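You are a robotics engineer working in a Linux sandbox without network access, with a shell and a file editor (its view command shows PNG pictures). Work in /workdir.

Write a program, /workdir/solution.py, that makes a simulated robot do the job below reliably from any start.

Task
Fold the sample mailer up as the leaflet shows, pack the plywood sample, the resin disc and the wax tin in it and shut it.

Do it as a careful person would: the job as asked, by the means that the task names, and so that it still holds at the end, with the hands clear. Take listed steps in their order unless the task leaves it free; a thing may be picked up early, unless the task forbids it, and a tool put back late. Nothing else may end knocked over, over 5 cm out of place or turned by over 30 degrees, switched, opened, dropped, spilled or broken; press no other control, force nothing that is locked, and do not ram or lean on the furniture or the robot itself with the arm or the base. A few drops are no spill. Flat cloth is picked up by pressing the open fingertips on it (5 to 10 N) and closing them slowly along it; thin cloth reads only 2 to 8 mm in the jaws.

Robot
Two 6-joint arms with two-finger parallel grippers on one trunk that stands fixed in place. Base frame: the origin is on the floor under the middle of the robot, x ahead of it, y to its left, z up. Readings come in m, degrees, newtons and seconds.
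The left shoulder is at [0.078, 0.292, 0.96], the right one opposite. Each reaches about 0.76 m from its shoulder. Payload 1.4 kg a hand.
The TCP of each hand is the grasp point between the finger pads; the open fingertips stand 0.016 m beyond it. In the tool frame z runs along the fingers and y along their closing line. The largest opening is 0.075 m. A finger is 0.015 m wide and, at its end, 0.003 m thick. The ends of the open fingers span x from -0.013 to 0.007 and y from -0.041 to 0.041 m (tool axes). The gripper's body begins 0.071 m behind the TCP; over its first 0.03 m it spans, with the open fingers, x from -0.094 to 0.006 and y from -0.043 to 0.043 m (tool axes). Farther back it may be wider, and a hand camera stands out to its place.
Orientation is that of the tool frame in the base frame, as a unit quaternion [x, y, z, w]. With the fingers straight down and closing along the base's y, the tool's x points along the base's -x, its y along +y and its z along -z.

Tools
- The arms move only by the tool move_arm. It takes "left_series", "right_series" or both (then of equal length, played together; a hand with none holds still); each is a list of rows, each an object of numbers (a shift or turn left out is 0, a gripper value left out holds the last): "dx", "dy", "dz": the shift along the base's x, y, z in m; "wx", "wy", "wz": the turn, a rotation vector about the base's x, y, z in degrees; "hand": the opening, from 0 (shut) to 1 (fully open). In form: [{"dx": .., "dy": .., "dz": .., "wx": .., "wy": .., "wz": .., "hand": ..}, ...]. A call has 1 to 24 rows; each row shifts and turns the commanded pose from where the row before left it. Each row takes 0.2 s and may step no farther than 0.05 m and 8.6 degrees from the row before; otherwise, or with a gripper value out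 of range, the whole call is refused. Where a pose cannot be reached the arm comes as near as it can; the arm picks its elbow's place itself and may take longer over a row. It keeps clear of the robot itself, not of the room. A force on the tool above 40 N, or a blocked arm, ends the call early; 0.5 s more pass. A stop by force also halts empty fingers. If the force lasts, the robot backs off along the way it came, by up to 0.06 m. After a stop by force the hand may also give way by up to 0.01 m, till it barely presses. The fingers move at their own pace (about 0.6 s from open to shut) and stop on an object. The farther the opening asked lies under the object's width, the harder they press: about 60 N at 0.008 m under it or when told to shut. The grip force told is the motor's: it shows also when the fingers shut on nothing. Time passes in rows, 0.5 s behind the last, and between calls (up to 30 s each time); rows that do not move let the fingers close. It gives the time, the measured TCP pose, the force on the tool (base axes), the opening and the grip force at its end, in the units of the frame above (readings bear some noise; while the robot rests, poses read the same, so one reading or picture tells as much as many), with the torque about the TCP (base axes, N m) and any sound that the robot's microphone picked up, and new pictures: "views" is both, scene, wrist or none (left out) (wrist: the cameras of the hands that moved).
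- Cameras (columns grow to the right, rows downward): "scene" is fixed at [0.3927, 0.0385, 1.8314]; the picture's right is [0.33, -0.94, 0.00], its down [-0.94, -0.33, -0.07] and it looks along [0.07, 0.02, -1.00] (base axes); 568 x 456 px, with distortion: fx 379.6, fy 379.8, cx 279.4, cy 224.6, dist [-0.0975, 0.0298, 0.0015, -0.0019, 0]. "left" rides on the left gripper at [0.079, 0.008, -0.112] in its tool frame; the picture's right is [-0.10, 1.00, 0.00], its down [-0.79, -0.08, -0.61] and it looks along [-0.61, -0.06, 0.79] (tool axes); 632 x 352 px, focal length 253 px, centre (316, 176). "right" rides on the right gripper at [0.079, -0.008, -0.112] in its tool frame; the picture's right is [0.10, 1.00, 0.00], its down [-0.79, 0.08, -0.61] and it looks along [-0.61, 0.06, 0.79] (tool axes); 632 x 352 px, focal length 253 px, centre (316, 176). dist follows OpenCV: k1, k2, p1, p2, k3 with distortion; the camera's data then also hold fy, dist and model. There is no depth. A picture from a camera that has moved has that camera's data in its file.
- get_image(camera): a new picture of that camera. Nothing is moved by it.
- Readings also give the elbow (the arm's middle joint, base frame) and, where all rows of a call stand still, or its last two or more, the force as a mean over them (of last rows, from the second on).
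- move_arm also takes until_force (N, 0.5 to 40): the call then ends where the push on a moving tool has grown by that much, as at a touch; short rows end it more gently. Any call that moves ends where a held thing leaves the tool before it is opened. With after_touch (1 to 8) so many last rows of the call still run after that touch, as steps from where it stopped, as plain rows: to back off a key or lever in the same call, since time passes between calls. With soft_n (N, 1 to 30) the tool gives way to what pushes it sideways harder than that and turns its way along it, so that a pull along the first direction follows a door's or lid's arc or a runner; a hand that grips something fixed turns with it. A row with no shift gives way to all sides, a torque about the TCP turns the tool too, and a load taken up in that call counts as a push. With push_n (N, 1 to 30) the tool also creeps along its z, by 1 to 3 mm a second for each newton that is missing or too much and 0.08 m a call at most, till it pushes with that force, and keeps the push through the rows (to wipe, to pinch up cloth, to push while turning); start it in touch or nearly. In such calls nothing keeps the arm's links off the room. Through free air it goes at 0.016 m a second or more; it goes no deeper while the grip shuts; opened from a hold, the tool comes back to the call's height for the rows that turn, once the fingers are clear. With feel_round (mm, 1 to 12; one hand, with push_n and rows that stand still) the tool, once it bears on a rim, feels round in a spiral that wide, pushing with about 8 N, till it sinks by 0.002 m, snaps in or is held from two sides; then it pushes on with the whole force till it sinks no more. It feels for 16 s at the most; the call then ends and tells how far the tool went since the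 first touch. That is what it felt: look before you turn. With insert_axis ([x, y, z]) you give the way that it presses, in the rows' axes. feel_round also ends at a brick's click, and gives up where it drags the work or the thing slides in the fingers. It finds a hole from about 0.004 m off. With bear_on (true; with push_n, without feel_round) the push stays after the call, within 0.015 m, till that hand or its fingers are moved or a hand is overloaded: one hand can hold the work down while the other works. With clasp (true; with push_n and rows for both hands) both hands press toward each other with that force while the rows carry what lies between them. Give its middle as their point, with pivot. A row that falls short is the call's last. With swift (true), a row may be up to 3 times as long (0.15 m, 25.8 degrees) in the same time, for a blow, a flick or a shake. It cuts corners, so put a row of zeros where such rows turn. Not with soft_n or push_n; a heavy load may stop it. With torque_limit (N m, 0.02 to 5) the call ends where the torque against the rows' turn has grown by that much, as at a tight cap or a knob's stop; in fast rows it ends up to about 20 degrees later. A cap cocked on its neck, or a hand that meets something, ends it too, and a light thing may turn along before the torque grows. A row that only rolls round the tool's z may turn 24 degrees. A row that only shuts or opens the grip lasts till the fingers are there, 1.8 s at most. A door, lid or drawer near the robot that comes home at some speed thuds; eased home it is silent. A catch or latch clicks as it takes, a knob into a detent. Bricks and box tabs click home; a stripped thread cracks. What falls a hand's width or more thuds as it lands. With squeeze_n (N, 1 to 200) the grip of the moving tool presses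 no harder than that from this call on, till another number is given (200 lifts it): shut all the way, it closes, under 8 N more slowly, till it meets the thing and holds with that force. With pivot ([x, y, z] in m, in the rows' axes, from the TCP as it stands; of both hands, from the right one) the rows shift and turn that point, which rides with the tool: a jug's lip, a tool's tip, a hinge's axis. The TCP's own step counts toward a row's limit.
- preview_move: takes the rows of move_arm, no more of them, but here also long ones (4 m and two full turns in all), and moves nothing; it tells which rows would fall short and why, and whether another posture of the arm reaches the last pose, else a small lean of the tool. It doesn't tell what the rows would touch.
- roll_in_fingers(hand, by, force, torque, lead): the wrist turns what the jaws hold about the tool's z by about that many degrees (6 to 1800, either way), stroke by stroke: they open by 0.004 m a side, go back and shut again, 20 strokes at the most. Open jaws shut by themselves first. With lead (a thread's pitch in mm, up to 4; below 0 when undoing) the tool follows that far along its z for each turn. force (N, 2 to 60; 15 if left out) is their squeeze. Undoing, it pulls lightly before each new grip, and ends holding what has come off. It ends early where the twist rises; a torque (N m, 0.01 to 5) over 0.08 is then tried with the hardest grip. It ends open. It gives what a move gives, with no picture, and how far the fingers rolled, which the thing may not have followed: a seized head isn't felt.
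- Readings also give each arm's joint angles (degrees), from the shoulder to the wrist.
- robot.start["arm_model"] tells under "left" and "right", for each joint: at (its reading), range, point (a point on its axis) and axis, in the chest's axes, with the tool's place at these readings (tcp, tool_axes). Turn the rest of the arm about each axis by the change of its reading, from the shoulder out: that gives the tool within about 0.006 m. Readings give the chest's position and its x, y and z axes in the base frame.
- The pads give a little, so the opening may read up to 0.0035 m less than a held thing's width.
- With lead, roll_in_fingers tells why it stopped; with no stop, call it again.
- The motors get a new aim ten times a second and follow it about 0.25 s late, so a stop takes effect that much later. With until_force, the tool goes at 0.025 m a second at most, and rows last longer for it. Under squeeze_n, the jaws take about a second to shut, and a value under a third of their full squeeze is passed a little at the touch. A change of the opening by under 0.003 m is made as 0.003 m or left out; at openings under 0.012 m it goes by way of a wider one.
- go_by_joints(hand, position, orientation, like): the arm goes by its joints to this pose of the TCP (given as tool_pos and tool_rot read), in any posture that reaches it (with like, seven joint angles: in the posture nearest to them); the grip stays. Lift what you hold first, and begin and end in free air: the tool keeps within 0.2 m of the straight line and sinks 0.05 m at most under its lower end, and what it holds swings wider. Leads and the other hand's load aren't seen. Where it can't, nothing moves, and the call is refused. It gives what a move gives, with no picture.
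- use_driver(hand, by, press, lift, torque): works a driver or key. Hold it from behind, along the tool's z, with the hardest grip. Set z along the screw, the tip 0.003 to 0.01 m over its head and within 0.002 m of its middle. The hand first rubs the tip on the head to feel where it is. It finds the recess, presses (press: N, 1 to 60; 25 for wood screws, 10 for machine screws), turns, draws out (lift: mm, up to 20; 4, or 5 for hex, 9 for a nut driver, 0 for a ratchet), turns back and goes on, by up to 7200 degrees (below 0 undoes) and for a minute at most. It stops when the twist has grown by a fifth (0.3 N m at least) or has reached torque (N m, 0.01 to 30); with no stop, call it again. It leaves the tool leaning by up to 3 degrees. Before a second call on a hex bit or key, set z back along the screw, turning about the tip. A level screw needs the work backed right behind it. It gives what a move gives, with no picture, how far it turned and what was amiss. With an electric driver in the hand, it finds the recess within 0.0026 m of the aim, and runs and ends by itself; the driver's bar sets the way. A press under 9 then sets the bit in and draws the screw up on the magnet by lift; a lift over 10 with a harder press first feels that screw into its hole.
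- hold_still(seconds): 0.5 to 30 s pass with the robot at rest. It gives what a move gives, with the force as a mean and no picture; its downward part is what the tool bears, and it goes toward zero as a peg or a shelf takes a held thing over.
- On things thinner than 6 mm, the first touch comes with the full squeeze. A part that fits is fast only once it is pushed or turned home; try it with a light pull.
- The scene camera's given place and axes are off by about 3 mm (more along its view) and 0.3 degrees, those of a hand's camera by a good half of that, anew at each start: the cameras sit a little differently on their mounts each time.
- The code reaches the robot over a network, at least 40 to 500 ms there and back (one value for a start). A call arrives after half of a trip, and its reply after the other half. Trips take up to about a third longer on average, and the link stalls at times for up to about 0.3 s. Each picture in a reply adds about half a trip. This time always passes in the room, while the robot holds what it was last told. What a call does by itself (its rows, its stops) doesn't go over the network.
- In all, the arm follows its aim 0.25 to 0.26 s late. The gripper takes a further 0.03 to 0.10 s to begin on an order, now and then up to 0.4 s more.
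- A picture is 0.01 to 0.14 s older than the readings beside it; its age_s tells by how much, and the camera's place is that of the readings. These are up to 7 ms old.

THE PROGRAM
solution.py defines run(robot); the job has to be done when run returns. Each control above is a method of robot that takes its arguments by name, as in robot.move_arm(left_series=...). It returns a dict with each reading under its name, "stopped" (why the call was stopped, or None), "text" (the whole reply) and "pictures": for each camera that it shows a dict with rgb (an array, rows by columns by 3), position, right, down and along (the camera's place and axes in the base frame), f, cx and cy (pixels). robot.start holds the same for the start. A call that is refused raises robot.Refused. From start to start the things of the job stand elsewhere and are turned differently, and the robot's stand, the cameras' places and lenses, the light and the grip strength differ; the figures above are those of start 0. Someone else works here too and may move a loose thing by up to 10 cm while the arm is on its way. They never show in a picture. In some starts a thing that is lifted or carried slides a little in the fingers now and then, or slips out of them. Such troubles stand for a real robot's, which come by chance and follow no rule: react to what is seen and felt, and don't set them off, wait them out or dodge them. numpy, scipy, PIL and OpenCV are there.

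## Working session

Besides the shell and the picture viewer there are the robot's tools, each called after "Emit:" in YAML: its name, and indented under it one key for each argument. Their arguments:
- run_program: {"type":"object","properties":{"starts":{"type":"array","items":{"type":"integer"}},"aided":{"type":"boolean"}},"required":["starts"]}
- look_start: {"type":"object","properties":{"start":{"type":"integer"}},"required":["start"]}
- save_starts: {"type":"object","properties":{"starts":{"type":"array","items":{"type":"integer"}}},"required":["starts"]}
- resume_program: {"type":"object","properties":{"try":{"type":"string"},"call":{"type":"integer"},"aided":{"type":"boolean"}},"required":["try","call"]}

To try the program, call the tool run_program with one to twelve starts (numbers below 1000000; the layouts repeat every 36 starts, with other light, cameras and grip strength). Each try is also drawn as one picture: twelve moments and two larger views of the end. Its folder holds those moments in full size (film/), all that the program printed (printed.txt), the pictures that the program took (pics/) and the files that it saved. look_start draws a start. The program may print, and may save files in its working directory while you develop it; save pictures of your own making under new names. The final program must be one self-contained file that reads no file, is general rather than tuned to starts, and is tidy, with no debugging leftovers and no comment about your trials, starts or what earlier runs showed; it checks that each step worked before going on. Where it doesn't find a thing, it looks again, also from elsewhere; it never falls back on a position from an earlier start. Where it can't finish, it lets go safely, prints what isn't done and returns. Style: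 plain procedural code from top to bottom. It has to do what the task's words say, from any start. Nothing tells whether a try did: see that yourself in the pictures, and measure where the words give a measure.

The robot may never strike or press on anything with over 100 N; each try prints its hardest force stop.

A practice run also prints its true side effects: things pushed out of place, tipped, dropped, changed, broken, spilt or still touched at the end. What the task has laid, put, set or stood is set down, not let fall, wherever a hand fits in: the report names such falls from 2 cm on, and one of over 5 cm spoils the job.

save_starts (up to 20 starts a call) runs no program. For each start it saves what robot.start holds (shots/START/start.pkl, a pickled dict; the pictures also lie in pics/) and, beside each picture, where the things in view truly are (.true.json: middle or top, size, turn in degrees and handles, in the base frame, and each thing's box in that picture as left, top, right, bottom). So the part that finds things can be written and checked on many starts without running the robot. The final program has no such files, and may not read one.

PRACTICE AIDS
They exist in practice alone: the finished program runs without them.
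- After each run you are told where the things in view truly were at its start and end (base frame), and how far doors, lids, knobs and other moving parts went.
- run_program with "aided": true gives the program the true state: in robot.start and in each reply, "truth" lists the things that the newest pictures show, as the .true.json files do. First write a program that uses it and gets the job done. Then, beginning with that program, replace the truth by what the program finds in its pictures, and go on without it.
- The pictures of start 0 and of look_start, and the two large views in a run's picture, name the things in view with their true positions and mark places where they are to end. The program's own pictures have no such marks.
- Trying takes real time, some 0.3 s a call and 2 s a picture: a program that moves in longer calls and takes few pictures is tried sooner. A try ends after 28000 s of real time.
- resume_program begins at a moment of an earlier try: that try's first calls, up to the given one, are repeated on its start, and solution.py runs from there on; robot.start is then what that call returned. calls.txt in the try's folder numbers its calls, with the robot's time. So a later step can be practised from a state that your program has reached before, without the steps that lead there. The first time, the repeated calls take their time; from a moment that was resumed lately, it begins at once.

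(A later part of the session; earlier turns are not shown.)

```bash
cd /workdir && sed -n 1,189p runs/082_start35/debug.txt | sed -E "s/np\.(float|int)64//g" | cut -c1-230
```

```text
    == stage 0
   pic 10 right None
    edge 360.0
#24 20s/35 surveyed  M[571. 182. 741.] 110 t0
   est  [576.1 183.3 109.8] 
   true ply [ 702. -190.  749.] y-7 t0 res [ 579. -193.  748.] y-15 t0 wax [532. 460. 749.] y81 t0 | est ply [ 691. -208.  -74.] res [ 584. -191.    0.] wax [538. 462.   0.]
#26 24s/40 see resin disc 0.78 [ 586. -186.    0.] was [ 584. -191.    0.] grasp 72 31  M[571. 182. 741.] 110 t0
#30 30s/46 lifted resin disc at 7.7 R [-348.7  114.1   34.4] F[-6.4  0.  -0.8] o43  M[571. 182. 741.] 110 t0
#39 41s/60 parked resin disc [ 425. -410.   90.] R [-507.   340.1   61.6] F[ 0.4  0.2 -1.9] o64  M[571. 182. 741.] 110 t0
#41 45s/64 see plywood sample 0.70 [ 711. -182.   -7.] was [ 691. -208.  -74.] grasp 16 40  M[571. 182. 741.] 110 t0
#46 56s/76 see plywood sample 0.86 [ 584.9 -217.4    0. ] was [ 592.9 -203.4   -7. ] grasp 83 31  M[571. 182. 741.] 110 t0
#50 62s/83 lifted plywood sample at 7.0 R [-382.5  129.1   34.8] F[ 2.9 -0.1 -2.7] o45  M[571. 182. 741.] 110 t0
#62 76s/102 parked plywood sample [ 545. -410.   90.] R [-548.   228.8   54.3] F[-1.   0.  -2.7] o66  M[571. 182. 741.] 110 t0
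#76 90s/126 left 7 planned 582+106j 157 est [582.8  87.5 150.7]  M[580.  85. 742.] 151 t0
#90 106s/151 left 7 planned 501-21j -166 est [ 498.   -33.1 -177. ]  M[497. -35. 742.] -177 t0
#103 122s/171 right 7 planned 513-31j -164 est [ 520.7  -21.4 -163.5]  M[516. -28. 742.] -164 t0
#116 139s/193 left 7 planned 448-45j -138 est [ 446.   -54.3 -140.2]  M[441. -59. 742.] -141 t0
#129 155s/212 right 7 planned 461-53j -132 est [ 466.8  -52.4 -130.4]  M[460. -60. 742.] -131 t0
#142 173s/238 left 7 planned 417-52j -104 est [ 412.6  -48.5 -104.3]  M[406. -54. 742.] -105 t0
#156 190s/257 right 7 planned 443+12j -93 est [ 418.1  -34.8 -103.4]  M[412. -41. 742.] -104 t0
#169 203s/277 right 7 planned 453+36j -95 est [452.4  40.4 -98.9]  M[447.  34. 742.] -100 t0
#179 216s/294 left 7 planned 449-9j -89 est [447.8 -12.6 -91.1]  M[442. -19. 742.] -92 t0
#179 216s/294 placed  M[442. -19. 742.] -92 t0
   est  [447.8 -12.6 -91.1] 
   true ply [ 554. -418.  749.] y-90 t0 wax [532. 460. 749.] y81 t0 | est ply [ 545. -410.   90.] res [ 425. -410.   90.] wax [538. 462.   0.]
   checkpoint 179
    == stage 1
#212 249s/344 push 22 touch 2.8 level 0.3 L [128.3 159.9   3.8] F[5.5 1.5 3.6] o60 RBE=0.3 RW=0.3 M[443. -19. 742.] -92 t0
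#214 253s/350 up L [102.5 156.9  39.5] F[ 1.7  0.3 -1.3] o60 LW=5.8 RBE=0.3 RW=0.3 M[443. -19. 742.] -92 t0
#216 254s/353 free L [147.3 156.1  42.3] F[10.6 -3.1 -1.6] o60 LW=5.8 RBE=0.3 RW=0.3 M[443. -19. 742.] -92 t0
   est  [449.9 -10.1 -91.4] LW=5~1
#226 264s/369 push 23 touch 2.6 level 0.3 L [128.7 158.3   2.7] F[-7.6  7.3  5.4] o60 LW=5.7 RBE=0.3 RW=0.3 M[443. -19. 742.] -92 t0
#228 267s/375 up L [114.6 158.9  35.3] F[1.3 2.9 1. ] o60 LW=46.5 RBE=0.3 RW=0.3 M[443. -19. 742.] -92 t0
#230 269s/378 free L [145.5 159.3  41.8] F[ 2.8 -1.6 -1.2] o60 LW=22.6 RBE=0.3 RW=0.3 M[443. -19. 742.] -92 t0
   est  [451.   -9.7 -91.3] LW=23~1
#242 284s/400 wedged L [ 92.1 157.1   3.8] F[1.2 2.3 0.9] o0 LW=45.7 M[445. -20. 742.] -93 t0
#244 291s/411 lifted L [ 85.3  14.5 191.2] F[ 3.5  1.9 -0.9] o0 front=71.3 back=6.9 lid=2.0 LW=42.9 LO=0.5 RBE=0.3 RO=1.7 M[417. -20. 786.] -96 t72
#251 298s/428 check front front=29.7 LW=27.3 LO=0.6 RBE=0.3 RO=0.6 M[449. -24. 742.] -95 t0
   est  [454.8 -17.1 -94.6] front=29~2 LW=27~1
#262 312s/448 wedged L [ 92.9 155.6   3. ] F[ 5.6  1.1 -1.4] o0 front=29.8 LW=47.6 RBE=0.3 RW=0.3 RO=0.5 M[453. -22. 741.] -97 t0
#264 318s/457 lifted L [ 84.7  52.6 104.5] F[ 2.6 -0.3 -1.8] o0 front=29.9 back=18.2 lid=-0.3 LW=38.9 RBE=0.3 RW=0.3 RO=0.5 M[455. -21. 741.] -98 t0
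   pic 271 scene 0.53
   pic 271 right 0.0
   pic 271 left 0.0
    guess {'back': 0} 31977
   pic 271 scene 0.69
   pic 271 right 0.54
   pic 271 scene 0.54
   pic 271 right 0.0
   pic 271 left 0.0
    guess {'back': 0} 32405
   pic 271 right 0.54
    sought [462.3 -13.4 -97.6] [72.2 53.6 91.2] near [462.  -13.4 -97.6] [69.4 53.9 92.5]
#271 324s/471 check back front=30.0 back=16.5 RBE=0.3 RW=0.3 RO=0.4 M[458. -22. 755.] -98 t16
   est  [462.  -13.4 -97.6] front=29~1 LW=29~1
   pic 274 right 0.51
   pic 276 right 0.5
   pic 276 right 0.0
    sought [462.3 -14.  -97.6] [73.1  0. ] near [462.1 -14.  -97.5] [72.9 50. ]
   pic 282 left 0.0
   pic 284 left 0.0
   pic 284 left 0.0
    sought [463.3 -14.4 -97.8] [71.1  0. ] near [463.3 -14.5 -97.8] [70.8  0. ]
#286 339s/496 wedged L [ 91.4 151.9   3.7] F[ 0.5  1.1 -0.2] o0 front=30.1 back=17.5 lid=-0.8 LW=40.4 RBE=0.3 RW=0.3 RO=0.6 M[458. -20. 741.] -99 t0
#288 346s/509 lifted L [90.7 53.5 99.8] F[ 6.   2.8 -1.9] o0 front=30.2 back=86.9 lid=3.6 flap=-1.5 LW=44.5 RBE=0.3 RW=0.3 RO=0.5 M[458. -19. 742.] -98 t0
#295 353s/524 check back front=30.2 back=42.9 lid=1.0 LW=38.9 RBE=0.3 RW=0.3 RO=0.5 M[460. -20. 741.] -99 t0
   est  [465.3 -12.7 -98.3] front=29~1 back=43~0 LW=39~1
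   checkpoint 295
    == stage 2
#313 372s/555 check front LW=38.8 RBE=0.3 RW=0.3 M[426. -13. 742.] -100 t0
   est  [433.3  -6.7 -98.9] front=30~0 back=43~0 LW=39~1
   pic 317 right 0.68
#341 408s/610 held L [ 36.2 -10.4  32.7] F[-4.9  3.7  9. ] o0 front=140.3 back=41.2 lid=0.4 LFE=-11.5 RFE=-11.5 RBE=0.3 RW=0.3 M[429. -12. 741.] -101 t0
#347 413s/620 check front front=83.0 back=41.2 lid=0.4 LFE=-0.7 RFE=-0.7 RBE=0.3 RW=0.3 M[430. -11. 742.] -101 t0
   est  [ 436.6   -5.3 -100. ] front=83~0 back=42~0 LW=39~1
#356 426s/636 front gripped R [ 48.2 -51.8  37.8] F[-4.  -2.7  3.9] o3 front=89.5 back=40.7 lid=0.3 LFE=-0.7 RFE=-0.7 RBE=0.3 RW=0.3 M[424.  -9. 741.] -101 t0
    guess {'front': 0} 1856
   pic 363 scene 0.65
   pic 363 right 0.51
    guess {'front': 0} 1906
   pic 363 scene 0.65
   pic 363 right 0.51
    sought [419.2   1.6 -90.3] [64.7 51.4] near [419.1   1.6 -90.3] [64.7 51.4]
#363 432s/647 check front front=83.1 back=40.0 flap=-1.3 LFE=-0.7 RFE=-0.7 RBE=0.3 RW=0.3 M[411.  -4. 742.] -91 t0
   est  [419.1   1.6 -90.3] back=42~0 LW=39~1
   pic 367 scene 0.69
   pic 367 left 0.0
   pic 367 right 0.66
   pic 367 scene 0.69
   pic 367 left 0.0
   pic 367 right 0.64
    sought [418.9   2.2 -90.4] [69.5  0.  64. ] near [418.9   2.1 -90.4] [68.9  0.  66.4]
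   pic 377 scene 0.64
   pic 377 scene 0.64
    sought [440.6 -57.4 -88.9] [63.7] near [440.7 -57.3 -88.9] [64.]
   pic 378 left None
   pic 380 scene 0.64
   pic 380 left None
   pic 380 scene 0.64
   pic 380 left None
    sought [440.6 -57.4 -88.8] [63.7] near [440.6 -57.3 -88.9] [64.2]
#380 451s/675 left 7 planned 437-61j -89 est [440.6 -57.3 -88.9] front=82.8 back=38.6 lid=-0.4 flap=-1.2 LFE=-0.7 LW=38.5 RFE=-0.7 M[429. -65. 742.] -89 t0
   pic 392 scene 0.66
   pic 392 scene 0.0
    sought [496.   8. -76.] [0.] near [457.9   4.7 -88.4] [66.2]
   pic 393 right 0.66
#393 466s/694 right 7 planned 457+6j -89 est [455.8   5.5 -89.3] front=82.6 back=38.0 lid=-0.5 flap=-1.2 LFE=-0.7 RFE=-0.7 RBE=0.3 RW=0.3 M[448.  -1. 742.] -90 t0
   pic 397 left 0.0
   pic 397 right 0.56
   pic 397 left 0.0
   pic 397 right 0.57
    sought [455.1   5.2 -89.4] [70.2  0.  57.1] near [455.1   5.3 -89.4] [70.8  0.  56.4]
   pic 399 right 0.68
#423 510s/758 held L [ 62.1 -96.   92.3] F[ 2.3 -0.1  1.4] o0 front=79.4 lid=12.7 flap=0.4 LFE=-0.7 LW=25.8 RFE=-0.6 RBE=-5.9 RW=0.3 RT=2.0 M[438.   5. 742.] -87 t0
   pic 428 scene 0.63
   pic 428 scene 0.63
    rival [(0.6258992805755396), (0.825503355704698)] [(0.6340579710144928), (0.8133333333333334)] -75
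   pic 428 right 0.0
    guess {'back': 110} 16066
   pic 428 scene 0.54
   pic 428 right 0.0
    sought [438.9  10.2  93.8] [53.6  0. ] near [444.6  10.4 -86. ] [62.6 82.6]
#428 516s/770 check back front=79.3 back=80.6 lid=1.4 LBE=-1.1 LW=29.2 RFE=-0.6 RBE=-1.1 RW=0.3 RT=1.3 M[438.   5. 742.] -87 t0
   est  [444.6  10.4 -86. ] back=81~1 LW=39~1
#431 525s/780 wing pinched L [ 77.9  60.2 107.4] F[-2.9 -0.8 -0.6] o2 back=80.3 lid=2.0 flap=0.4 LBE=-1.1 LW=2.9 RFE=-0.6 RBE=-1.1 RW=0.3 RT=1.2 M[433.   5. 741.] -88 t0
   pic 435 scene 0.66
   pic 435 left 0.66
   pic 435 scene 0.66
   pic 435 left 0.66
    rival [(0.6618181818181819), (0.6633165829145728)] [(0.6618181818181819), (0.6582914572864321)] 21
   pic 435 scene 0.59
   pic 435 left 0.0
    guess {'left wing': 0} 384
   pic 435 scene 0.57
   pic 435 left 0.0
    sought [441.4  10.1  93.6] [57.3  0. ] near [439.5   9.9 -86.8] [66.2 66.3]
#435 529s/787 check left wing LFE=-0.7 LBE=-1.1 LW=17.4 RFE=-0.6 RBE=-1.1 RW=0.3 RT=1.2 M[433.   5. 741.] -88 t0
   est  [439.5   9.9 -86.8] back=80~1 LW=17~1
   checkpoint 435
    == stage 3
   pic 439 scene 0.69
   pic 439 scene 0.0
   pic 439 left 0.0
   pic 439 right 0.0
    sought [448.  20.  92.] [0. 0. 0.] near [439.1  11.1 -86.8] [68.8 79.1 87.3]
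#448 546s/810 before L [124.5  73.2  15.5] F[-3.1  0.4  1.6] o0 front=79.3 back=80.2 LBE=-1.1 LW=17.5 RFE=-0.6 RBE=-1.1 RW=0.3 RT=1.2 M[433.   5. 741.] -88 t0
#457 558s/831 held L [70.3 36.4 21.8] F[-2.7  2.5  0.7] o0 front=79.3 back=68.4 lid=1.2 LFE=-0.6 LBE=147.7 LW=17.5 RFE=-0.6 RBE=-1.1 RT=1.2 M[434.   5. 741.] -88 t0
#461 561s/840 check left back ear front=79.3 back=68.4 LFE=-0.6 LBE=84.9 LW=17.5 RFE=-0.6 RBE=-1.1 RT=1.2 M[434.   5. 741.] -88 t0
   est  [440.2  11.9 -86.7] back=69~0 LBE=89~5 LW=17~1
   !! 462 ['stopped in row 7 (left hand): the force on the tool passed its limit at 44 N (the readings are from after the stop); the commanded pose is now the measured one']
#462 564s/843 before L [154.9 -46.5   7.1] F[-0.3 -0.6  3.2] o0 front=79.3 back=68.6 LFE=-0.6 LBE=84.9 LW=17.5 LT=-0.4 LI=1.4 RFE=-0.6 RBE=-1.1 RW=0.3 RT=1.1 M[434.   5. 742.] -88 t0
#464 569s/851 held L [125.6 -53.2   3.4] F[ 1.  11.5 20.1] o0 front=79.3 back=69.4 lid=0.5 LFE=-0.6 LBE=84.8 LT=1.8 LI=1.1 RFE=-0.6 RBE=-1.1 RT=0.7 M[439. -14. 742.] -85 t0
   pic 468 scene 0.0
   pic 468 left 0.0
   pic 468 scene 0.0
   pic 468 left 0.0
    rival [0.0, 0.0] [0.0, 0.0] 11
    sought [446.9 -10.8 -83. ] [83.4 76.8] near [440.2  11.9 -86.7] [0. 0.]
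#468 572s/859 check left front ear front=79.3 back=69.5 lid=0.4 LFE=1.4 LBE=84.8 LT=1.2 LI=1.0 RFE=-0.6 RBE=-1.1 RT=0.7 M[440. -18. 741.] -84 t0
   est  [446.9 -10.8 -83. ] back=69~0 LFE=92~8 LBE=88~4 LW=17~0
   checkpoint 470
    == stage 4
    sought [447.5 -11.3 -83. ] [71.5 91.4 88.1] near [447.5 -11.3 -83. ] [71.8 91.4 88.1]
#482 590s/884 before R [124.4  79.7  10.8] F[ 1.6 -0.8  2. ] o0 front=79.3 back=69.5 LFE=1.4 LBE=84.8 LT=1.2 RFE=-0.6 RBE=-1.1 RW=0.3 RT=0.7 M[441. -18. 741.] -84 t0
#491 602s/905 held R [70.  41.9 24.2] F[-2.7 -1.1  1.7] o0 front=79.3 back=65.7 lid=0.4 LFE=1.4 LBE=84.7 LT=1.2 RFE=-0.6 RBE=150.6 RW=0.3 RT=0.7 M[442. -18. 741.] -84 t0
   pic 495 scene 0.0
   pic 495 right 0.0
   pic 495 scene 0.0
   pic 495 right 0.0
    rival [0.0, 0.0] [0.0, 0.0] 44
    sought [512. -44.  68.] [0. 0.] near [449.1 -11.6 -82.9] [74.6 72.5]
#495 605s/914 check right back ear front=79.3 back=65.8 LFE=1.4 LBE=84.7 LT=1.2 RFE=-0.6 RBE=86.8 RW=0.3 RT=0.7 M[442. -18. 741.] -84 t0
   est  [449.1 -11.6 -82.9] back=66~0 LFE=92~8 LBE=86~1 LW=17~0 RBE=93~8
   !! 496 ['stopped in row 8 (right hand): the force on the tool passed its limit at 40 N (the readings are from after the stop); the commanded pose is now the measured one']
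#496 609s/918 before R [155.4 -43.2   5.9] F[1.2 0.6 1.5] o0 front=79.3 back=65.8 LFE=1.4 LBE=84.7 LW=17.7 LT=1.2 RFE=-0.6 RBE=86.8 RW=0.3 RT=-1.1 RI=1.0 M[442. -18. 741.] -84 t0
#498 614s/925 held R [128.2 -50.9   2.6] F[ 2.6 -7.9 16.5] o0 front=79.3 back=66.6 LFE=1.4 LBE=84.6 LW=17.8 LT=0.8 RFE=-0.6 RBE=86.7 RT=1.5 RI=1.0 M[446.  -5. 742.] -86 t0
   pic 502 scene 0.0
   pic 502 right 0.0
   pic 502 scene 0.0
   pic 502 right 0.0
    rival [0.0, 0.0] [0.0, 0.0] 53
   pic 502 right 0.65
   pic 502 right 0.65
    rival [(0.8021978021978022), (0.6451612903225806)] [(0.8021978021978022), (0.6451612903225806)] 0
    sought [453.8   5.7 -86.7] [80.2 64.5] near [449.1 -11.6 -82.9] [0. 0.]
#502 617s/933 check right front ear front=79.2 back=67.1 LFE=1.4 LBE=84.6 LW=17.8 LT=0.8 RFE=1.2 RT=1.1 RI=0.9 M[447.  -1. 741.] -88 t0
   est  [453.8   5.7 -86.7] back=67~0 LFE=92~8 LBE=86~1 LW=17~0 RFE=92~8 RBE=94~8
   checkpoint 504
    == stage 5
```

```bash
cd /workdir && cat src/b_see.py
```

```text
# ---------------------------------------------------------------- seeing
# One state vector, with its covariance, holds the mailer's pose and creases, the offsets of each arm's joints, the
# errors of the cameras' mounts, and the play that is new in each picture. Every picture refines it.

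POSE = slice(0, 3)
FOLDS = slice(3, 19)
OFFSETS = {"left": slice(19, 25), "right": slice(25, 31)}
MOUNT = {"left": slice(31, 37), "right": slice(37, 43), "scene": slice(43, 49)}
PLAY = slice(49, 55)


def start_state():
    spread = np.zeros(55)
    spread[POSE], spread[FOLDS], spread[PLAY] = (10, 10, 3), 0.3, (0.3, 0.3, 0.3, 0.6, 0.6, 0.6)
    spread[MOUNT["scene"]] = 0.3, 0.3, 0.3, 3, 3, 4
    for hand in HANDS:
        spread[OFFSETS[hand]] = 0.5, 0.5, 0.7, 2, 2, 2.5
        spread[MOUNT[hand]] = 0.2, 0.2, 0.2, 1.6, 1.6, 1.6
    S.update(x=np.zeros(55), cov=np.diag(spread ** 2), grey={}, sighted=set())


def folds():
    return dict(zip(CREASES, S["x"][FOLDS]))


def reset(index, value, spread):
    S["x"][index] = value
    S["cov"][index, :] = S["cov"][:, index] = 0
    S["cov"][index, index] = spread ** 2


def expect(angles, spread):
    """Says where creases should stand now, and how sure that is."""
    for name, angle in angles.items():
        reset(FOLDS.start + CREASES.index(name), angle, spread)


def may_have_slid(distance, angle):
    S["cov"][POSE, POSE] += np.diag([distance, distance, angle]) ** 2


def mailer_frame():
    x, y, yaw = S["x"][POSE]
    return turn([0, 0, yaw]), np.array([x, y, TABLE])


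def joints(hand):
    return np.delete(np.array(S["reply"][hand + "_joint angles"], float), 2)


def read_pose(hand):
    reply = S["reply"]
    return np.array(reply[hand + "_tool_pos"]) * 1000, Rotation.from_quat(reply[hand + "_tool_rot"]).as_matrix()


def true_arm(hand):
    """The arm as it truly stands: its reading, put right by the joints' offsets."""
    position, tool = read_pose(hand)
    plain, plain_tool, _, _ = forward(hand, joints(hand))
    true, true_tool, points, axes = forward(hand, joints(hand) + S["x"][OFFSETS[hand]])
    return position + true - plain, true_tool @ plain_tool.T @ tool, points, axes


def camera(name, picture):
    """Where the camera truly is, and the twists (state index, axis, point) by which the state moves it."""
    axes = np.array([picture["right"], picture["down"], picture["along"]], float).T
    place, mount, twists = np.array(picture["position"]) * 1000, S["x"][MOUNT[name]], []
    if name in HANDS:
        position, tool = read_pose(name)
        true, true_tool, points, joint_axes = true_arm(name)
        play = S["x"][PLAY]
        r = turn(play[:3]) @ true_tool @ tool.T
        place, axes = true + play[3:] + r @ (place - position), r @ axes
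        twists += [(OFFSETS[name].start + j, joint_axes[j], points[j]) for j in range(6)]
        twists += [(PLAY.start + j, np.eye(3)[j % 3], true if j < 3 else None) for j in range(6)]
    twists += [(MOUNT[name].start + j, axes[:, j % 3], place if j < 3 else None) for j in range(6)]
    return {"place": place + axes @ mount[3:], "axes": axes @ turn(mount[:3]), "twists": twists,
            "f": np.array([picture["f"], picture.get("fy", picture["f"])]),
            "centre": np.array([picture["cx"], picture["cy"]]), "dist": picture.get("dist"),
            "shape": np.array(picture["rgb"].shape[:2])}


def project(cam, points):
    rays = (points - cam["place"]) @ cam["axes"]
    flat = rays[..., :2] / np.maximum(rays[..., 2:], 5.0)
    if cam["dist"] is not None:
        k1, k2, p1, p2, k3 = cam["dist"]
        x, y = flat[..., 0], flat[..., 1]
        r2 = np.minimum(x * x + y * y, 1.6)
        gain = 1 + k1 * r2 + k2 * r2 ** 2 + k3 * r2 ** 3
        flat = np.stack([x * gain + 2 * p1 * x * y + p2 * (r2 + 2 * x * x),
                         y * gain + p1 * (r2 + 2 * y * y) + 2 * p2 * x * y], -1)
    return flat * cam["f"] + cam["centre"]


def sample(image, pixels):
    pixels = np.clip(pixels, -9000, 9000).astype(np.float32)
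    return cv2.remap(image, pixels[..., 0], pixels[..., 1], cv2.INTER_LINEAR, borderValue=np.nan)


def paint(mask, cam, points, convex=True):
    """Fills the picture of a polygon, or of a convex body, as far as it lies before the camera."""
    depth = (points - cam["place"]) @ cam["axes"][:, 2] - 10
    kept = []
    for i in range(len(points)):
        if depth[i] >= 0:
            kept.append(points[i])
        for j in range(i) if convex else [(i + 1) % len(points)]:
            if depth[i] * depth[j] < 0:
                kept.append(points[i] + (points[j] - points[i]) * depth[i] / (depth[i] - depth[j]))
    if len(kept) > 2:
        pixels = np.round(np.clip(project(cam, np.array(kept)), -20000, 20000) * 4).astype(np.int32)
        cv2.fillPoly(mask, [cv2.convexHull(pixels) if convex else pixels], 1, shift=2)


def robot_mask(name, cam):
    """The pixels that the robot's own arms may cover."""
    mask = np.zeros(cam["shape"], np.uint8)
    ball = np.array([[x, y, z] for x in (-1, 0, 1) for y in (-1, 0, 1) for z in (-1, 0, 1) if (x + y + z) % 2], float)
    ball /= np.linalg.norm(ball, axis=1)[:, None]
    for hand in HANDS:
        position, tool, points, axes = true_arm(hand)
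        for piece in hand_hulls(S["reply"][hand + "_opening"] * 1000):
            paint(mask, cam, position + (piece + (hand != name) * 3 * np.sign(piece - piece.mean(0))) @ tool.T)
        if hand != name:
            knee = points[2] + 0.3 * turn(-39 * axes[2]) @ (points[3] - points[2])
            rods = [(points[0] - [0, 0, 60], points[1], 48), (points[1], points[2], 50), (points[2], knee, 55),
                    (knee, points[3], 45), (points[3], points[4], 70),
                    (points[4], position + tool @ [-44, 0, -110], 50),
                    (points[4], points[4] + 65 * SIDE[hand] * axes[4], 48),
                    (position + tool @ [0, 0, -125], position + tool @ [85, 0, -118], 22)]
            for a, b, radius in rods:
                paint(mask, cam, np.vstack([a + radius * ball, b + radius * ball]))
    if name in HANDS:
        mask[255:, 170:470] = 1
    else:
        paint(mask, cam, np.array([[x, y, z] for x in (-75, 172) for y in (-435, 435) for z in (788, 852)], float))
    return cv2.dilate(mask, np.ones((9, 9) if name in HANDS else (3, 3))) > 0


def view_of(name, picture):
    """A picture's camera and its logarithmic colours, NaN behind the robot."""
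    cam = camera(name, picture)
    logs = np.log(cv2.GaussianBlur(picture["rgb"].astype(np.float32), (0, 0), 0.7) + 2)
    logs[robot_mask(name, cam)] = np.nan
    return {"name": name, "cam": cam, "logs": logs}


def from_above(view, xs, ys, height=0.0):
    """The view's colours on a level grid: rows along x, columns along y."""
    points = np.stack([*np.meshgrid(xs, ys, indexing="ij"), np.full((len(xs), len(ys)), TABLE + height)], -1)
    logs = sample(view["logs"], project(view["cam"], points))
    logs[(points - view["cam"]["place"]) @ view["cam"]["axes"][:, 2] < 25] = np.nan
    return logs


def hues(view, logs):
    """How much redder than blue, and greener than red, these colours are than the table: the same in shade."""
    if view["name"] not in S["grey"]:
        table = from_above(view, np.arange(360, 550, 4), np.arange(-440, 440, 4)).reshape(-1, 3)
        table = table[table.min(1) > 3.4] @ np.array([[1, -1], [0, 1], [-1, 0]])
        if len(table) < 300:
            return np.zeros((2, *logs.shape[:-1]), np.float32) * np.nan
        S["grey"][view["name"]] = np.median(table[abs(table[:, 0] - np.percentile(table[:, 0], 15)) < 0.13], 0)
    red, green = S["grey"][view["name"]].astype(np.float32)
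    return logs[..., 0] - logs[..., 2] - red, logs[..., 1] - logs[..., 0] - green


def card_map(view, logs):
    """1 on card, 0 on the grey table, NaN behind the robot."""
    card = np.clip(hues(view, logs)[0] / 0.38, 0, 1)
    card[logs.max(-1) < 3] = 0
    return card


def silhouette(cam, angles):
    """The pixels that the mailer covers with its creases at these angles, and the panels' frames."""
    r, origin = mailer_frame()
    frames = [(r @ a, r @ b + origin) for a, b in panel_frames(angles).values()]
    mask = np.zeros(cam["shape"], np.uint8)
    for (a, b), (_, _, _, corners) in zip(frames, PANELS.values()):
        for face in (-CARD / 2, CARD / 2):
            paint(mask, cam, (corners + [0, 0, face]) @ a.T + b, convex=False)
    return mask, frames


def outline(cam):
    """The points of the mailer's outline in this view: places, pixels, outward directions, sample numbers."""
    zoom = 3 if np.linalg.norm(cam["place"] - mailer_frame()[1]) > 650 else 1
    mask, frames = silhouette({**cam, **{key: zoom * cam[key] for key in ("f", "centre", "shape")}}, folds())
    turns, shifts = np.array([a for a, _ in frames])[EDGE_PANEL], np.array([b for _, b in frames])[EDGE_PANEL]
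    points = np.einsum("nij,nj->ni", turns, EDGE) + shifts
    outward, face = np.einsum("nij,nj->ni", turns, EDGE_NORMAL), turns[:, :, 2]
    pixels = project(cam, points)
    along = project(cam, points + np.cross(face, outward)) - pixels
    stride = np.linalg.norm(along, axis=1) + 1e-9
    normals = np.c_[along[:, 1], -along[:, 0]] / stride[:, None]
    normals *= np.sign(((project(cam, points + outward) - pixels) * normals).sum(1))[:, None]
    points = points + face * CARD / 2 * np.sign(((project(cam, points + face) - pixels) * normals).sum(1))[:, None]
    pixels = project(cam, points)
    beyond = sample(np.float32(mask), zoom * pixels[:, None] + normals[:, None] * np.array([2.5, 5])[:, None])
    seen = np.flatnonzero((beyond.max(1) < 0.3) & ((points - cam["place"]) @ cam["axes"][:, 2] > 25) & (stride > 0.1))
    return points[seen], pixels[seen], normals[seen], seen


def slopes(cam, points, pixels, normals, seen):
    """How far each outline point moves along its direction, in pixels, for each element of the state."""
    gradient = np.stack([((project(cam, points + 0.1 * e) - pixels) * normals).sum(1) / 0.1 for e in np.eye(3)], 1)
    r, origin = mailer_frame()
    frames = panel_frames(folds())
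    table = np.zeros((len(points), len(S["x"])))
    table[:, :2] = gradient[:, :2]
    table[:, 2] = np.radians(np.cross(points - origin, gradient)[:, 2])
    for k, name in enumerate(CREASES):
        (a, b), (_, point, axis, _) = frames[name], PANELS[name]
        lever = points - origin - r @ (a @ point + b)
        table[:, FOLDS.start + k] = np.radians(np.cross(lever, gradient) @ (r @ a @ axis)) * CARRIED[k, seen]
    for index, axis, point in cam["twists"]:
        table[:, index] = -(gradient @ axis if point is None else np.radians(np.cross(points - point, gradient) @ axis))
    return table


def find_edges(card, pixels, normals, reach):
    """The nearest step from card to no card along each direction, within reach: its distance and strength."""
    steps = np.arange(-reach.max() - 2, reach.max() + 2.1, 0.5)
    profile = sample(card, pixels[:, None] + steps[None, :, None] * normals[:, None])
    drop, steps = np.nan_to_num(profile[:, :-8] - profile[:, 8:]), steps[4:-4]
    best = (drop * (abs(steps) <= reach[:, None]) * (1 - 0.3 * abs(steps) / reach[:, None])).argmax(1)
    strength = drop[np.arange(len(best)), best] * (abs(steps[best]) <= reach)
    weight = np.clip(drop - 0.6 * strength[:, None], 0, 1) * (abs(np.arange(len(steps)) - best[:, None]) < 7)
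    return (weight * steps).sum(1) / (weight.sum(1) + 1e-9), strength


def refine(name, picture, card, prior, reaches):
    """Fits the state to the picture's edges.

    Returns the information matrix, the number of outline points that are matched, and which are not hidden."""
    inverse_cov = np.linalg.inv(S["cov"])
    for limit in reaches:
        cam = camera(name, picture)
        points, pixels, normals, seen = outline(cam)
        if len(seen) < 8:
            return inverse_cov, 0, np.zeros(1)
        table = slopes(cam, points, pixels, normals, seen)
        reach = np.clip(2.5 * np.sqrt(((table @ S["cov"]) * table).sum(1)) + 2, 3, limit)
        gap, strength = find_edges(card, pixels, normals, reach)
        found, step = strength > 0.35, np.zeros(len(prior))
        for _ in range(4):
            weight = found * 0.3 / (1 + ((gap - table @ step) / np.maximum(0.8, reach / 4)) ** 2)
            information = inverse_cov + table.T @ (table * weight[:, None])
            step = np.linalg.solve(information, table.T @ (weight * gap) + inverse_cov @ (prior - S["x"]))
        S["x"] = S["x"] + step
    visible = np.isfinite(sample(card, pixels[:, None] + normals[:, None] * np.array([-3, 3])[:, None]).sum(1))
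    return information, (found & (abs(gap - table @ step) < 1.8)).sum(), visible


def rough_aim(name, picture, card):
    """A first guess at a wrist's offsets, from a search for the turn that puts card inside the outline."""
    cam = camera(name, picture)
    points, pixels, normals, seen = outline(cam)
    table = slopes(cam, points, pixels, normals, seen)[:, OFFSETS[name]][:, 3:]
    guesses = np.stack(np.meshgrid(*[np.arange(-7, 7.1, 1.0)] * 3), -1).reshape(-1, 3)
    moved = pixels + (guesses @ table.T)[..., None] * normals
    score = np.nansum(sample(card, moved - 6 * normals) - sample(card, moved + 6 * normals), 1)
    S["x"][OFFSETS[name]][3:] += guesses[np.argmax(score - 0.2 * (guesses ** 2).sum(1))]


def sight_fingers(hand, picture):
    """Finds how the camera sits on its mount, from where the open fingers show in its picture."""
    dark = -np.log(cv2.GaussianBlur(picture["rgb"].astype(np.float32).mean(2), (0, 0), 0.6) + 8)
    position, tool, _, _ = true_arm(hand)
    shift = S["x"][MOUNT[hand]][3:]
    for reach in (10.0, 7.0, 4.0, 3.0, 2.0):
        cam, points, normals = camera(hand, picture), [], []
        for side in (1, -1):
            corners = position + (FINGER_END + [0, S["reply"][hand + "_opening"] * 500, 0]) * [1, side, 1] @ tool.T
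            pixels = project(cam, corners)
            ring = cv2.convexHull(pixels.astype(np.float32), returnPoints=False)[:, 0]
            for i, j in zip(ring, np.roll(ring, -1)):
                edge, length = pixels[j] - pixels[i], np.linalg.norm(pixels[j] - pixels[i])
                count = max(1, int(length / 3)) if min(i, j) < 4 else 0
                points += [corners[i] + (corners[j] - corners[i]) * (k + 0.5) / count for k in range(count)]
                normals += [np.array([edge[1], -edge[0]]) / length] * count
        points, normals = np.array(points), np.array(normals)
        pixels = project(cam, points)
        table = np.stack([((project(cam, points - axis) - pixels) * normals).sum(1) for axis in cam["axes"].T], 1)
        gap, strength = find_edges(dark, pixels, normals, np.full(len(points), reach))
        weight = (strength > 0.15) / (1 + (gap / (reach / 2)) ** 2)
        shift += np.linalg.solve(table.T @ (table * weight[:, None]) + 0.2 * np.eye(3),
                                 table.T @ (weight * gap) - 0.2 * shift)
    for j in range(3):
        reset(MOUNT[hand].start + 3 + j, shift[j], 0.5 if weight.mean() > 0.5 else 1.6)


def use_picture(name, picture):
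    """Refines the state from one picture; says which share of the outline lay where it should, None if hidden."""
    first = name in HANDS and name not in S["sighted"]
    for j, spread in enumerate((0.3, 0.3, 0.3, 0.6, 0.6, 0.6)):
        reset(PLAY.start + j, 0.0, spread)
    if first:
        sight_fingers(name, picture)
    view = view_of(name, picture)
    card, prior = card_map(view, view["logs"]), S["x"].copy()
    if first:
        rough_aim(name, picture, card)
    information, count, visible = refine(name, picture, card, prior, (24, 18, 13, 9, 6, 4, 3, 3))
    share = count / max(1, visible.sum())
    if visible.mean() < 0.3 and share < 0.8 or count < 20 or share < 0.5:
        S["x"] = prior
        return None if visible.mean() < 0.3 else 0.0
    S["cov"] = np.linalg.inv(information)
    S["sighted"].add(name)
    return share


def coverage(pictures, guesses):
    """For each set of angles, how much more card than table the mailer would cover in the pictures."""
    scores = np.zeros(len(guesses))
    for name, picture in pictures.items():
        view = view_of(name, picture)
        cam = view["cam"]
        area = min(np.linalg.norm(cam["place"] - mailer_frame()[1]) / cam["f"][0], 1.5) ** 2
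        evidence = area * np.nan_to_num(2 * card_map(view, view["logs"]) - 1)
        scores += [evidence[silhouette(cam, {**folds(), **guess})[0] > 0].sum() for guess in guesses]
    return scores


def belief():
    return {key: S[key].copy() for key in ("x", "cov", "sighted")}


def recall(state):
    S.update({key: value.copy() for key, value in state.items()})


def use_pictures(pictures, guesses):
    """Refines the state from several pictures, starting from a guess if that explains them far better.

    Returns the share of the outline that was matched in each picture that has it in view."""
    def fit(guess):
        recall(before)
        expect(guess, 6)
        matched = [use_picture(name, picture) for name, picture in pictures.items()]
        return [share for share in matched if share is not None] or [0.0]

    before = belief()
    shares = fit({})
    if not guesses:
        return shares
    scores, kept = coverage(pictures, [{}, *guesses]), belief()
    if scores.max() > scores[0] + 350:
        note('guess', guesses[scores[1:].argmax()], round(scores.max() - scores[0]))
        return fit(guesses[scores[1:].argmax()])
    if min(shares) < 0.7:
        recall(before)
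        anew = fit(guesses[coverage(pictures, guesses).argmax()])
        note('rival', shares, anew, round(coverage(pictures, [{}])[0] - scores[0]))
        if coverage(pictures, [{}])[0] - scores[0] + 1500 * (sum(anew) - sum(shares)) > 350:
            return anew
        recall(kept)
    return shares


def photo(name):
    reply = S["robot"].get_image(camera=name)
    S["clicks"] += reply["text"].count("click")
    return reply["pictures"][name]


def shoot(name):
    return view_of(name, photo(name))


def look(*names, guesses=()):
    """Takes new pictures and refines the state from them, as use_pictures does.

    guesses are the ways in which creases may stand if the last step went wrong. A mailer that is not where it
    was is sought all over the table."""
    pictures, before = {name: photo(name) for name in names}, belief()
    shares = use_pictures(pictures, guesses)
    if names[0] != "scene" and shares[0] < 0.6:
        recall(before)
        may_have_slid(6, 2)
        return look("scene", *names, guesses=guesses)
    if names[0] == "scene" and shares[0] < 0.8:
        near = belief()
        recall(before)
        if find_mailer([view_of("scene", pictures["scene"])]) > 0.3:
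            anew = use_pictures(pictures, guesses)
            note('sought', S["x"][POSE], np.array(anew) * 100, 'near', near["x"][POSE], np.array(shares) * 100)
            if anew[0] > max(0.8, shares[0] + 0.1):
                return anew
        recall(near)
    return shares


def agreed(shares):
    """Whether the first picture, or else most of them, show the mailer as it is believed to be."""
    return shares[0] > 0.55 or np.median(shares) > 0.8
```

```bash
cd /workdir && cat src/d_find.py | sed -n 1,80p; grep -h "^    edge" runs/07[0-3]_*/debug.txt runs/08*/debug.txt | awk '{print $2}' | sort -n | uniq -c
```

```text
# ---------------------------------------------------------------- finding things on the table

PLY, DISC, TIN = "plywood sample", "resin disc", "wax tin"
SIZE = {PLY: (45, 70), DISC: (44, 44), TIN: (48, 48)}
HEIGHT = {PLY: 18, DISC: 16, TIN: 18}
CELL = 4.0
XS, YS = np.arange(0, 930, CELL), np.arange(-660, 661, CELL)


def filled(shape, polygons):
    """A mask of polygons that are given in rows and columns."""
    mask = np.zeros(shape, np.uint8)
    for polygon in polygons:
        cv2.fillPoly(mask, [np.round(polygon[:, 1::-1] * 8).astype(np.int32)], 1, shift=3)
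    return mask


def shadow_of_mailer(cam, yaw, height=0.0):
    """The mailer's panels as the camera sees them against a level plane, counted from the mailer's origin."""
    origin, r = mailer_frame()[1], turn([0, 0, yaw])
    eye, polygons = cam["place"] - origin, []
    for (a, b), (_, _, _, corners) in zip(panel_frames(folds()).values(), PANELS.values()):
        points = (corners @ a.T + b) @ r.T
        polygons.append(eye + (points - eye) * (eye[2] - height) / np.maximum(eye[2] - points[:, 2:], 15))
    return polygons


def find_mailer(views):
    """Searches the whole table for the mailer's outline and sets its pose; returns the fit, up to 1 for each view."""
    maps = [np.pad(np.nan_to_num(2 * card_map(view, from_above(view, XS, YS)) - 1) * (XS >= S["edge"])[:, None], 70)
            for view in views]
    best = (-1.0,)
    for yaw in range(-180, 180, 4) if folds()["front"] < 15 else range(-138, -41, 4):
        score = 0
        for view, evidence in zip(views, maps):
            inside = filled((141, 141), [polygon / CELL + 70 for polygon in shadow_of_mailer(view["cam"], yaw)])
            ring = cv2.dilate(inside, np.ones((11, 11))) - inside
            score += cv2.matchTemplate(evidence, np.float32(inside / inside.sum() - ring / ring.sum()), cv2.TM_CCORR)
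        i, j = np.unravel_index(score.argmax(), score.shape)
        best = max(best, (score[i, j] / 2, XS[i], YS[j], yaw))
    for index, spread in enumerate((6, 6, 3)):
        reset(index, best[1 + index], spread * len(views))
    return best[0]


def find_table_edge(views):
    """The x of the table's front edge: where the table's grey gives way to the floor and the robot's base."""
    xs, ys, votes = np.arange(130, 420, 2.0), np.arange(-440, 441, CELL), 0
    for view in views:
        logs = from_above(view, xs, ys)
        red = hues(view, logs)[0]
        grey = abs(red) < 0.11
        level = np.median(logs[..., 1][grey & (xs > 330)[:, None]])
        votes += np.where(grey & (abs(logs[..., 1] - level) < 0.45), 1, np.where(red < 0.32, -1, 0)).sum(1)
    return xs[np.cumsum(votes).argmin()]


def find_leaflet(views):
    """A mask of the table where the leaflet stands: the cells that it covers in most views that show them."""
    votes = np.zeros((len(XS), len(YS)))
    for view in views:
        logs = from_above(view, XS, YS)
        red, far = hues(view, logs)[0], (XS > 500)[:, None]
        level = np.median(logs[..., 1][(abs(red) < 0.11) & (abs(XS - 480) < 90)[:, None] & (abs(YS) < 400)])
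        white = np.uint8(far & (logs[..., 1] > level + 0.3) & (red < 0.25))
        white = cv2.morphologyEx(white, cv2.MORPH_OPEN, np.ones((3, 3)))
        count, labels, stats, _ = cv2.connectedComponentsWithStats(cv2.dilate(white, np.ones((5, 5))))
        if count > 1 and stats[1:, 4].max() > 600:
            cells = np.argwhere((labels == 1 + stats[1:, 4].argmax()) & (white > 0))
            board = filled(white.shape, [cv2.convexHull(cells.astype(np.int32))[:, 0].astype(float)])
            votes += np.where(board, 1, -0.9 * np.isfinite(red))
    return np.uint8(votes > 0)


def leaflet_at(y, spread):
    """The x at which the leaflet begins, about this y."""
    return XS[S["leaflet"][:, abs(YS - y) < spread].any(1)].min(initial=900)

      3 176.0
      1 180.0
      1 184.0
      1 200.0
      1 202.0
      4 204.0
      2 206.0
      3 208.0
      1 210.0
      3 212.0
      5 214.0
      2 216.0
      1 252.0
      1 256.0
      3 258.0
      2 260.0
      1 264.0
      1 266.0
      3 268.0
      1 302.0
      3 308.0
      4 310.0
      1 312.0
      1 358.0
      5 360.0
      1 362.0
```

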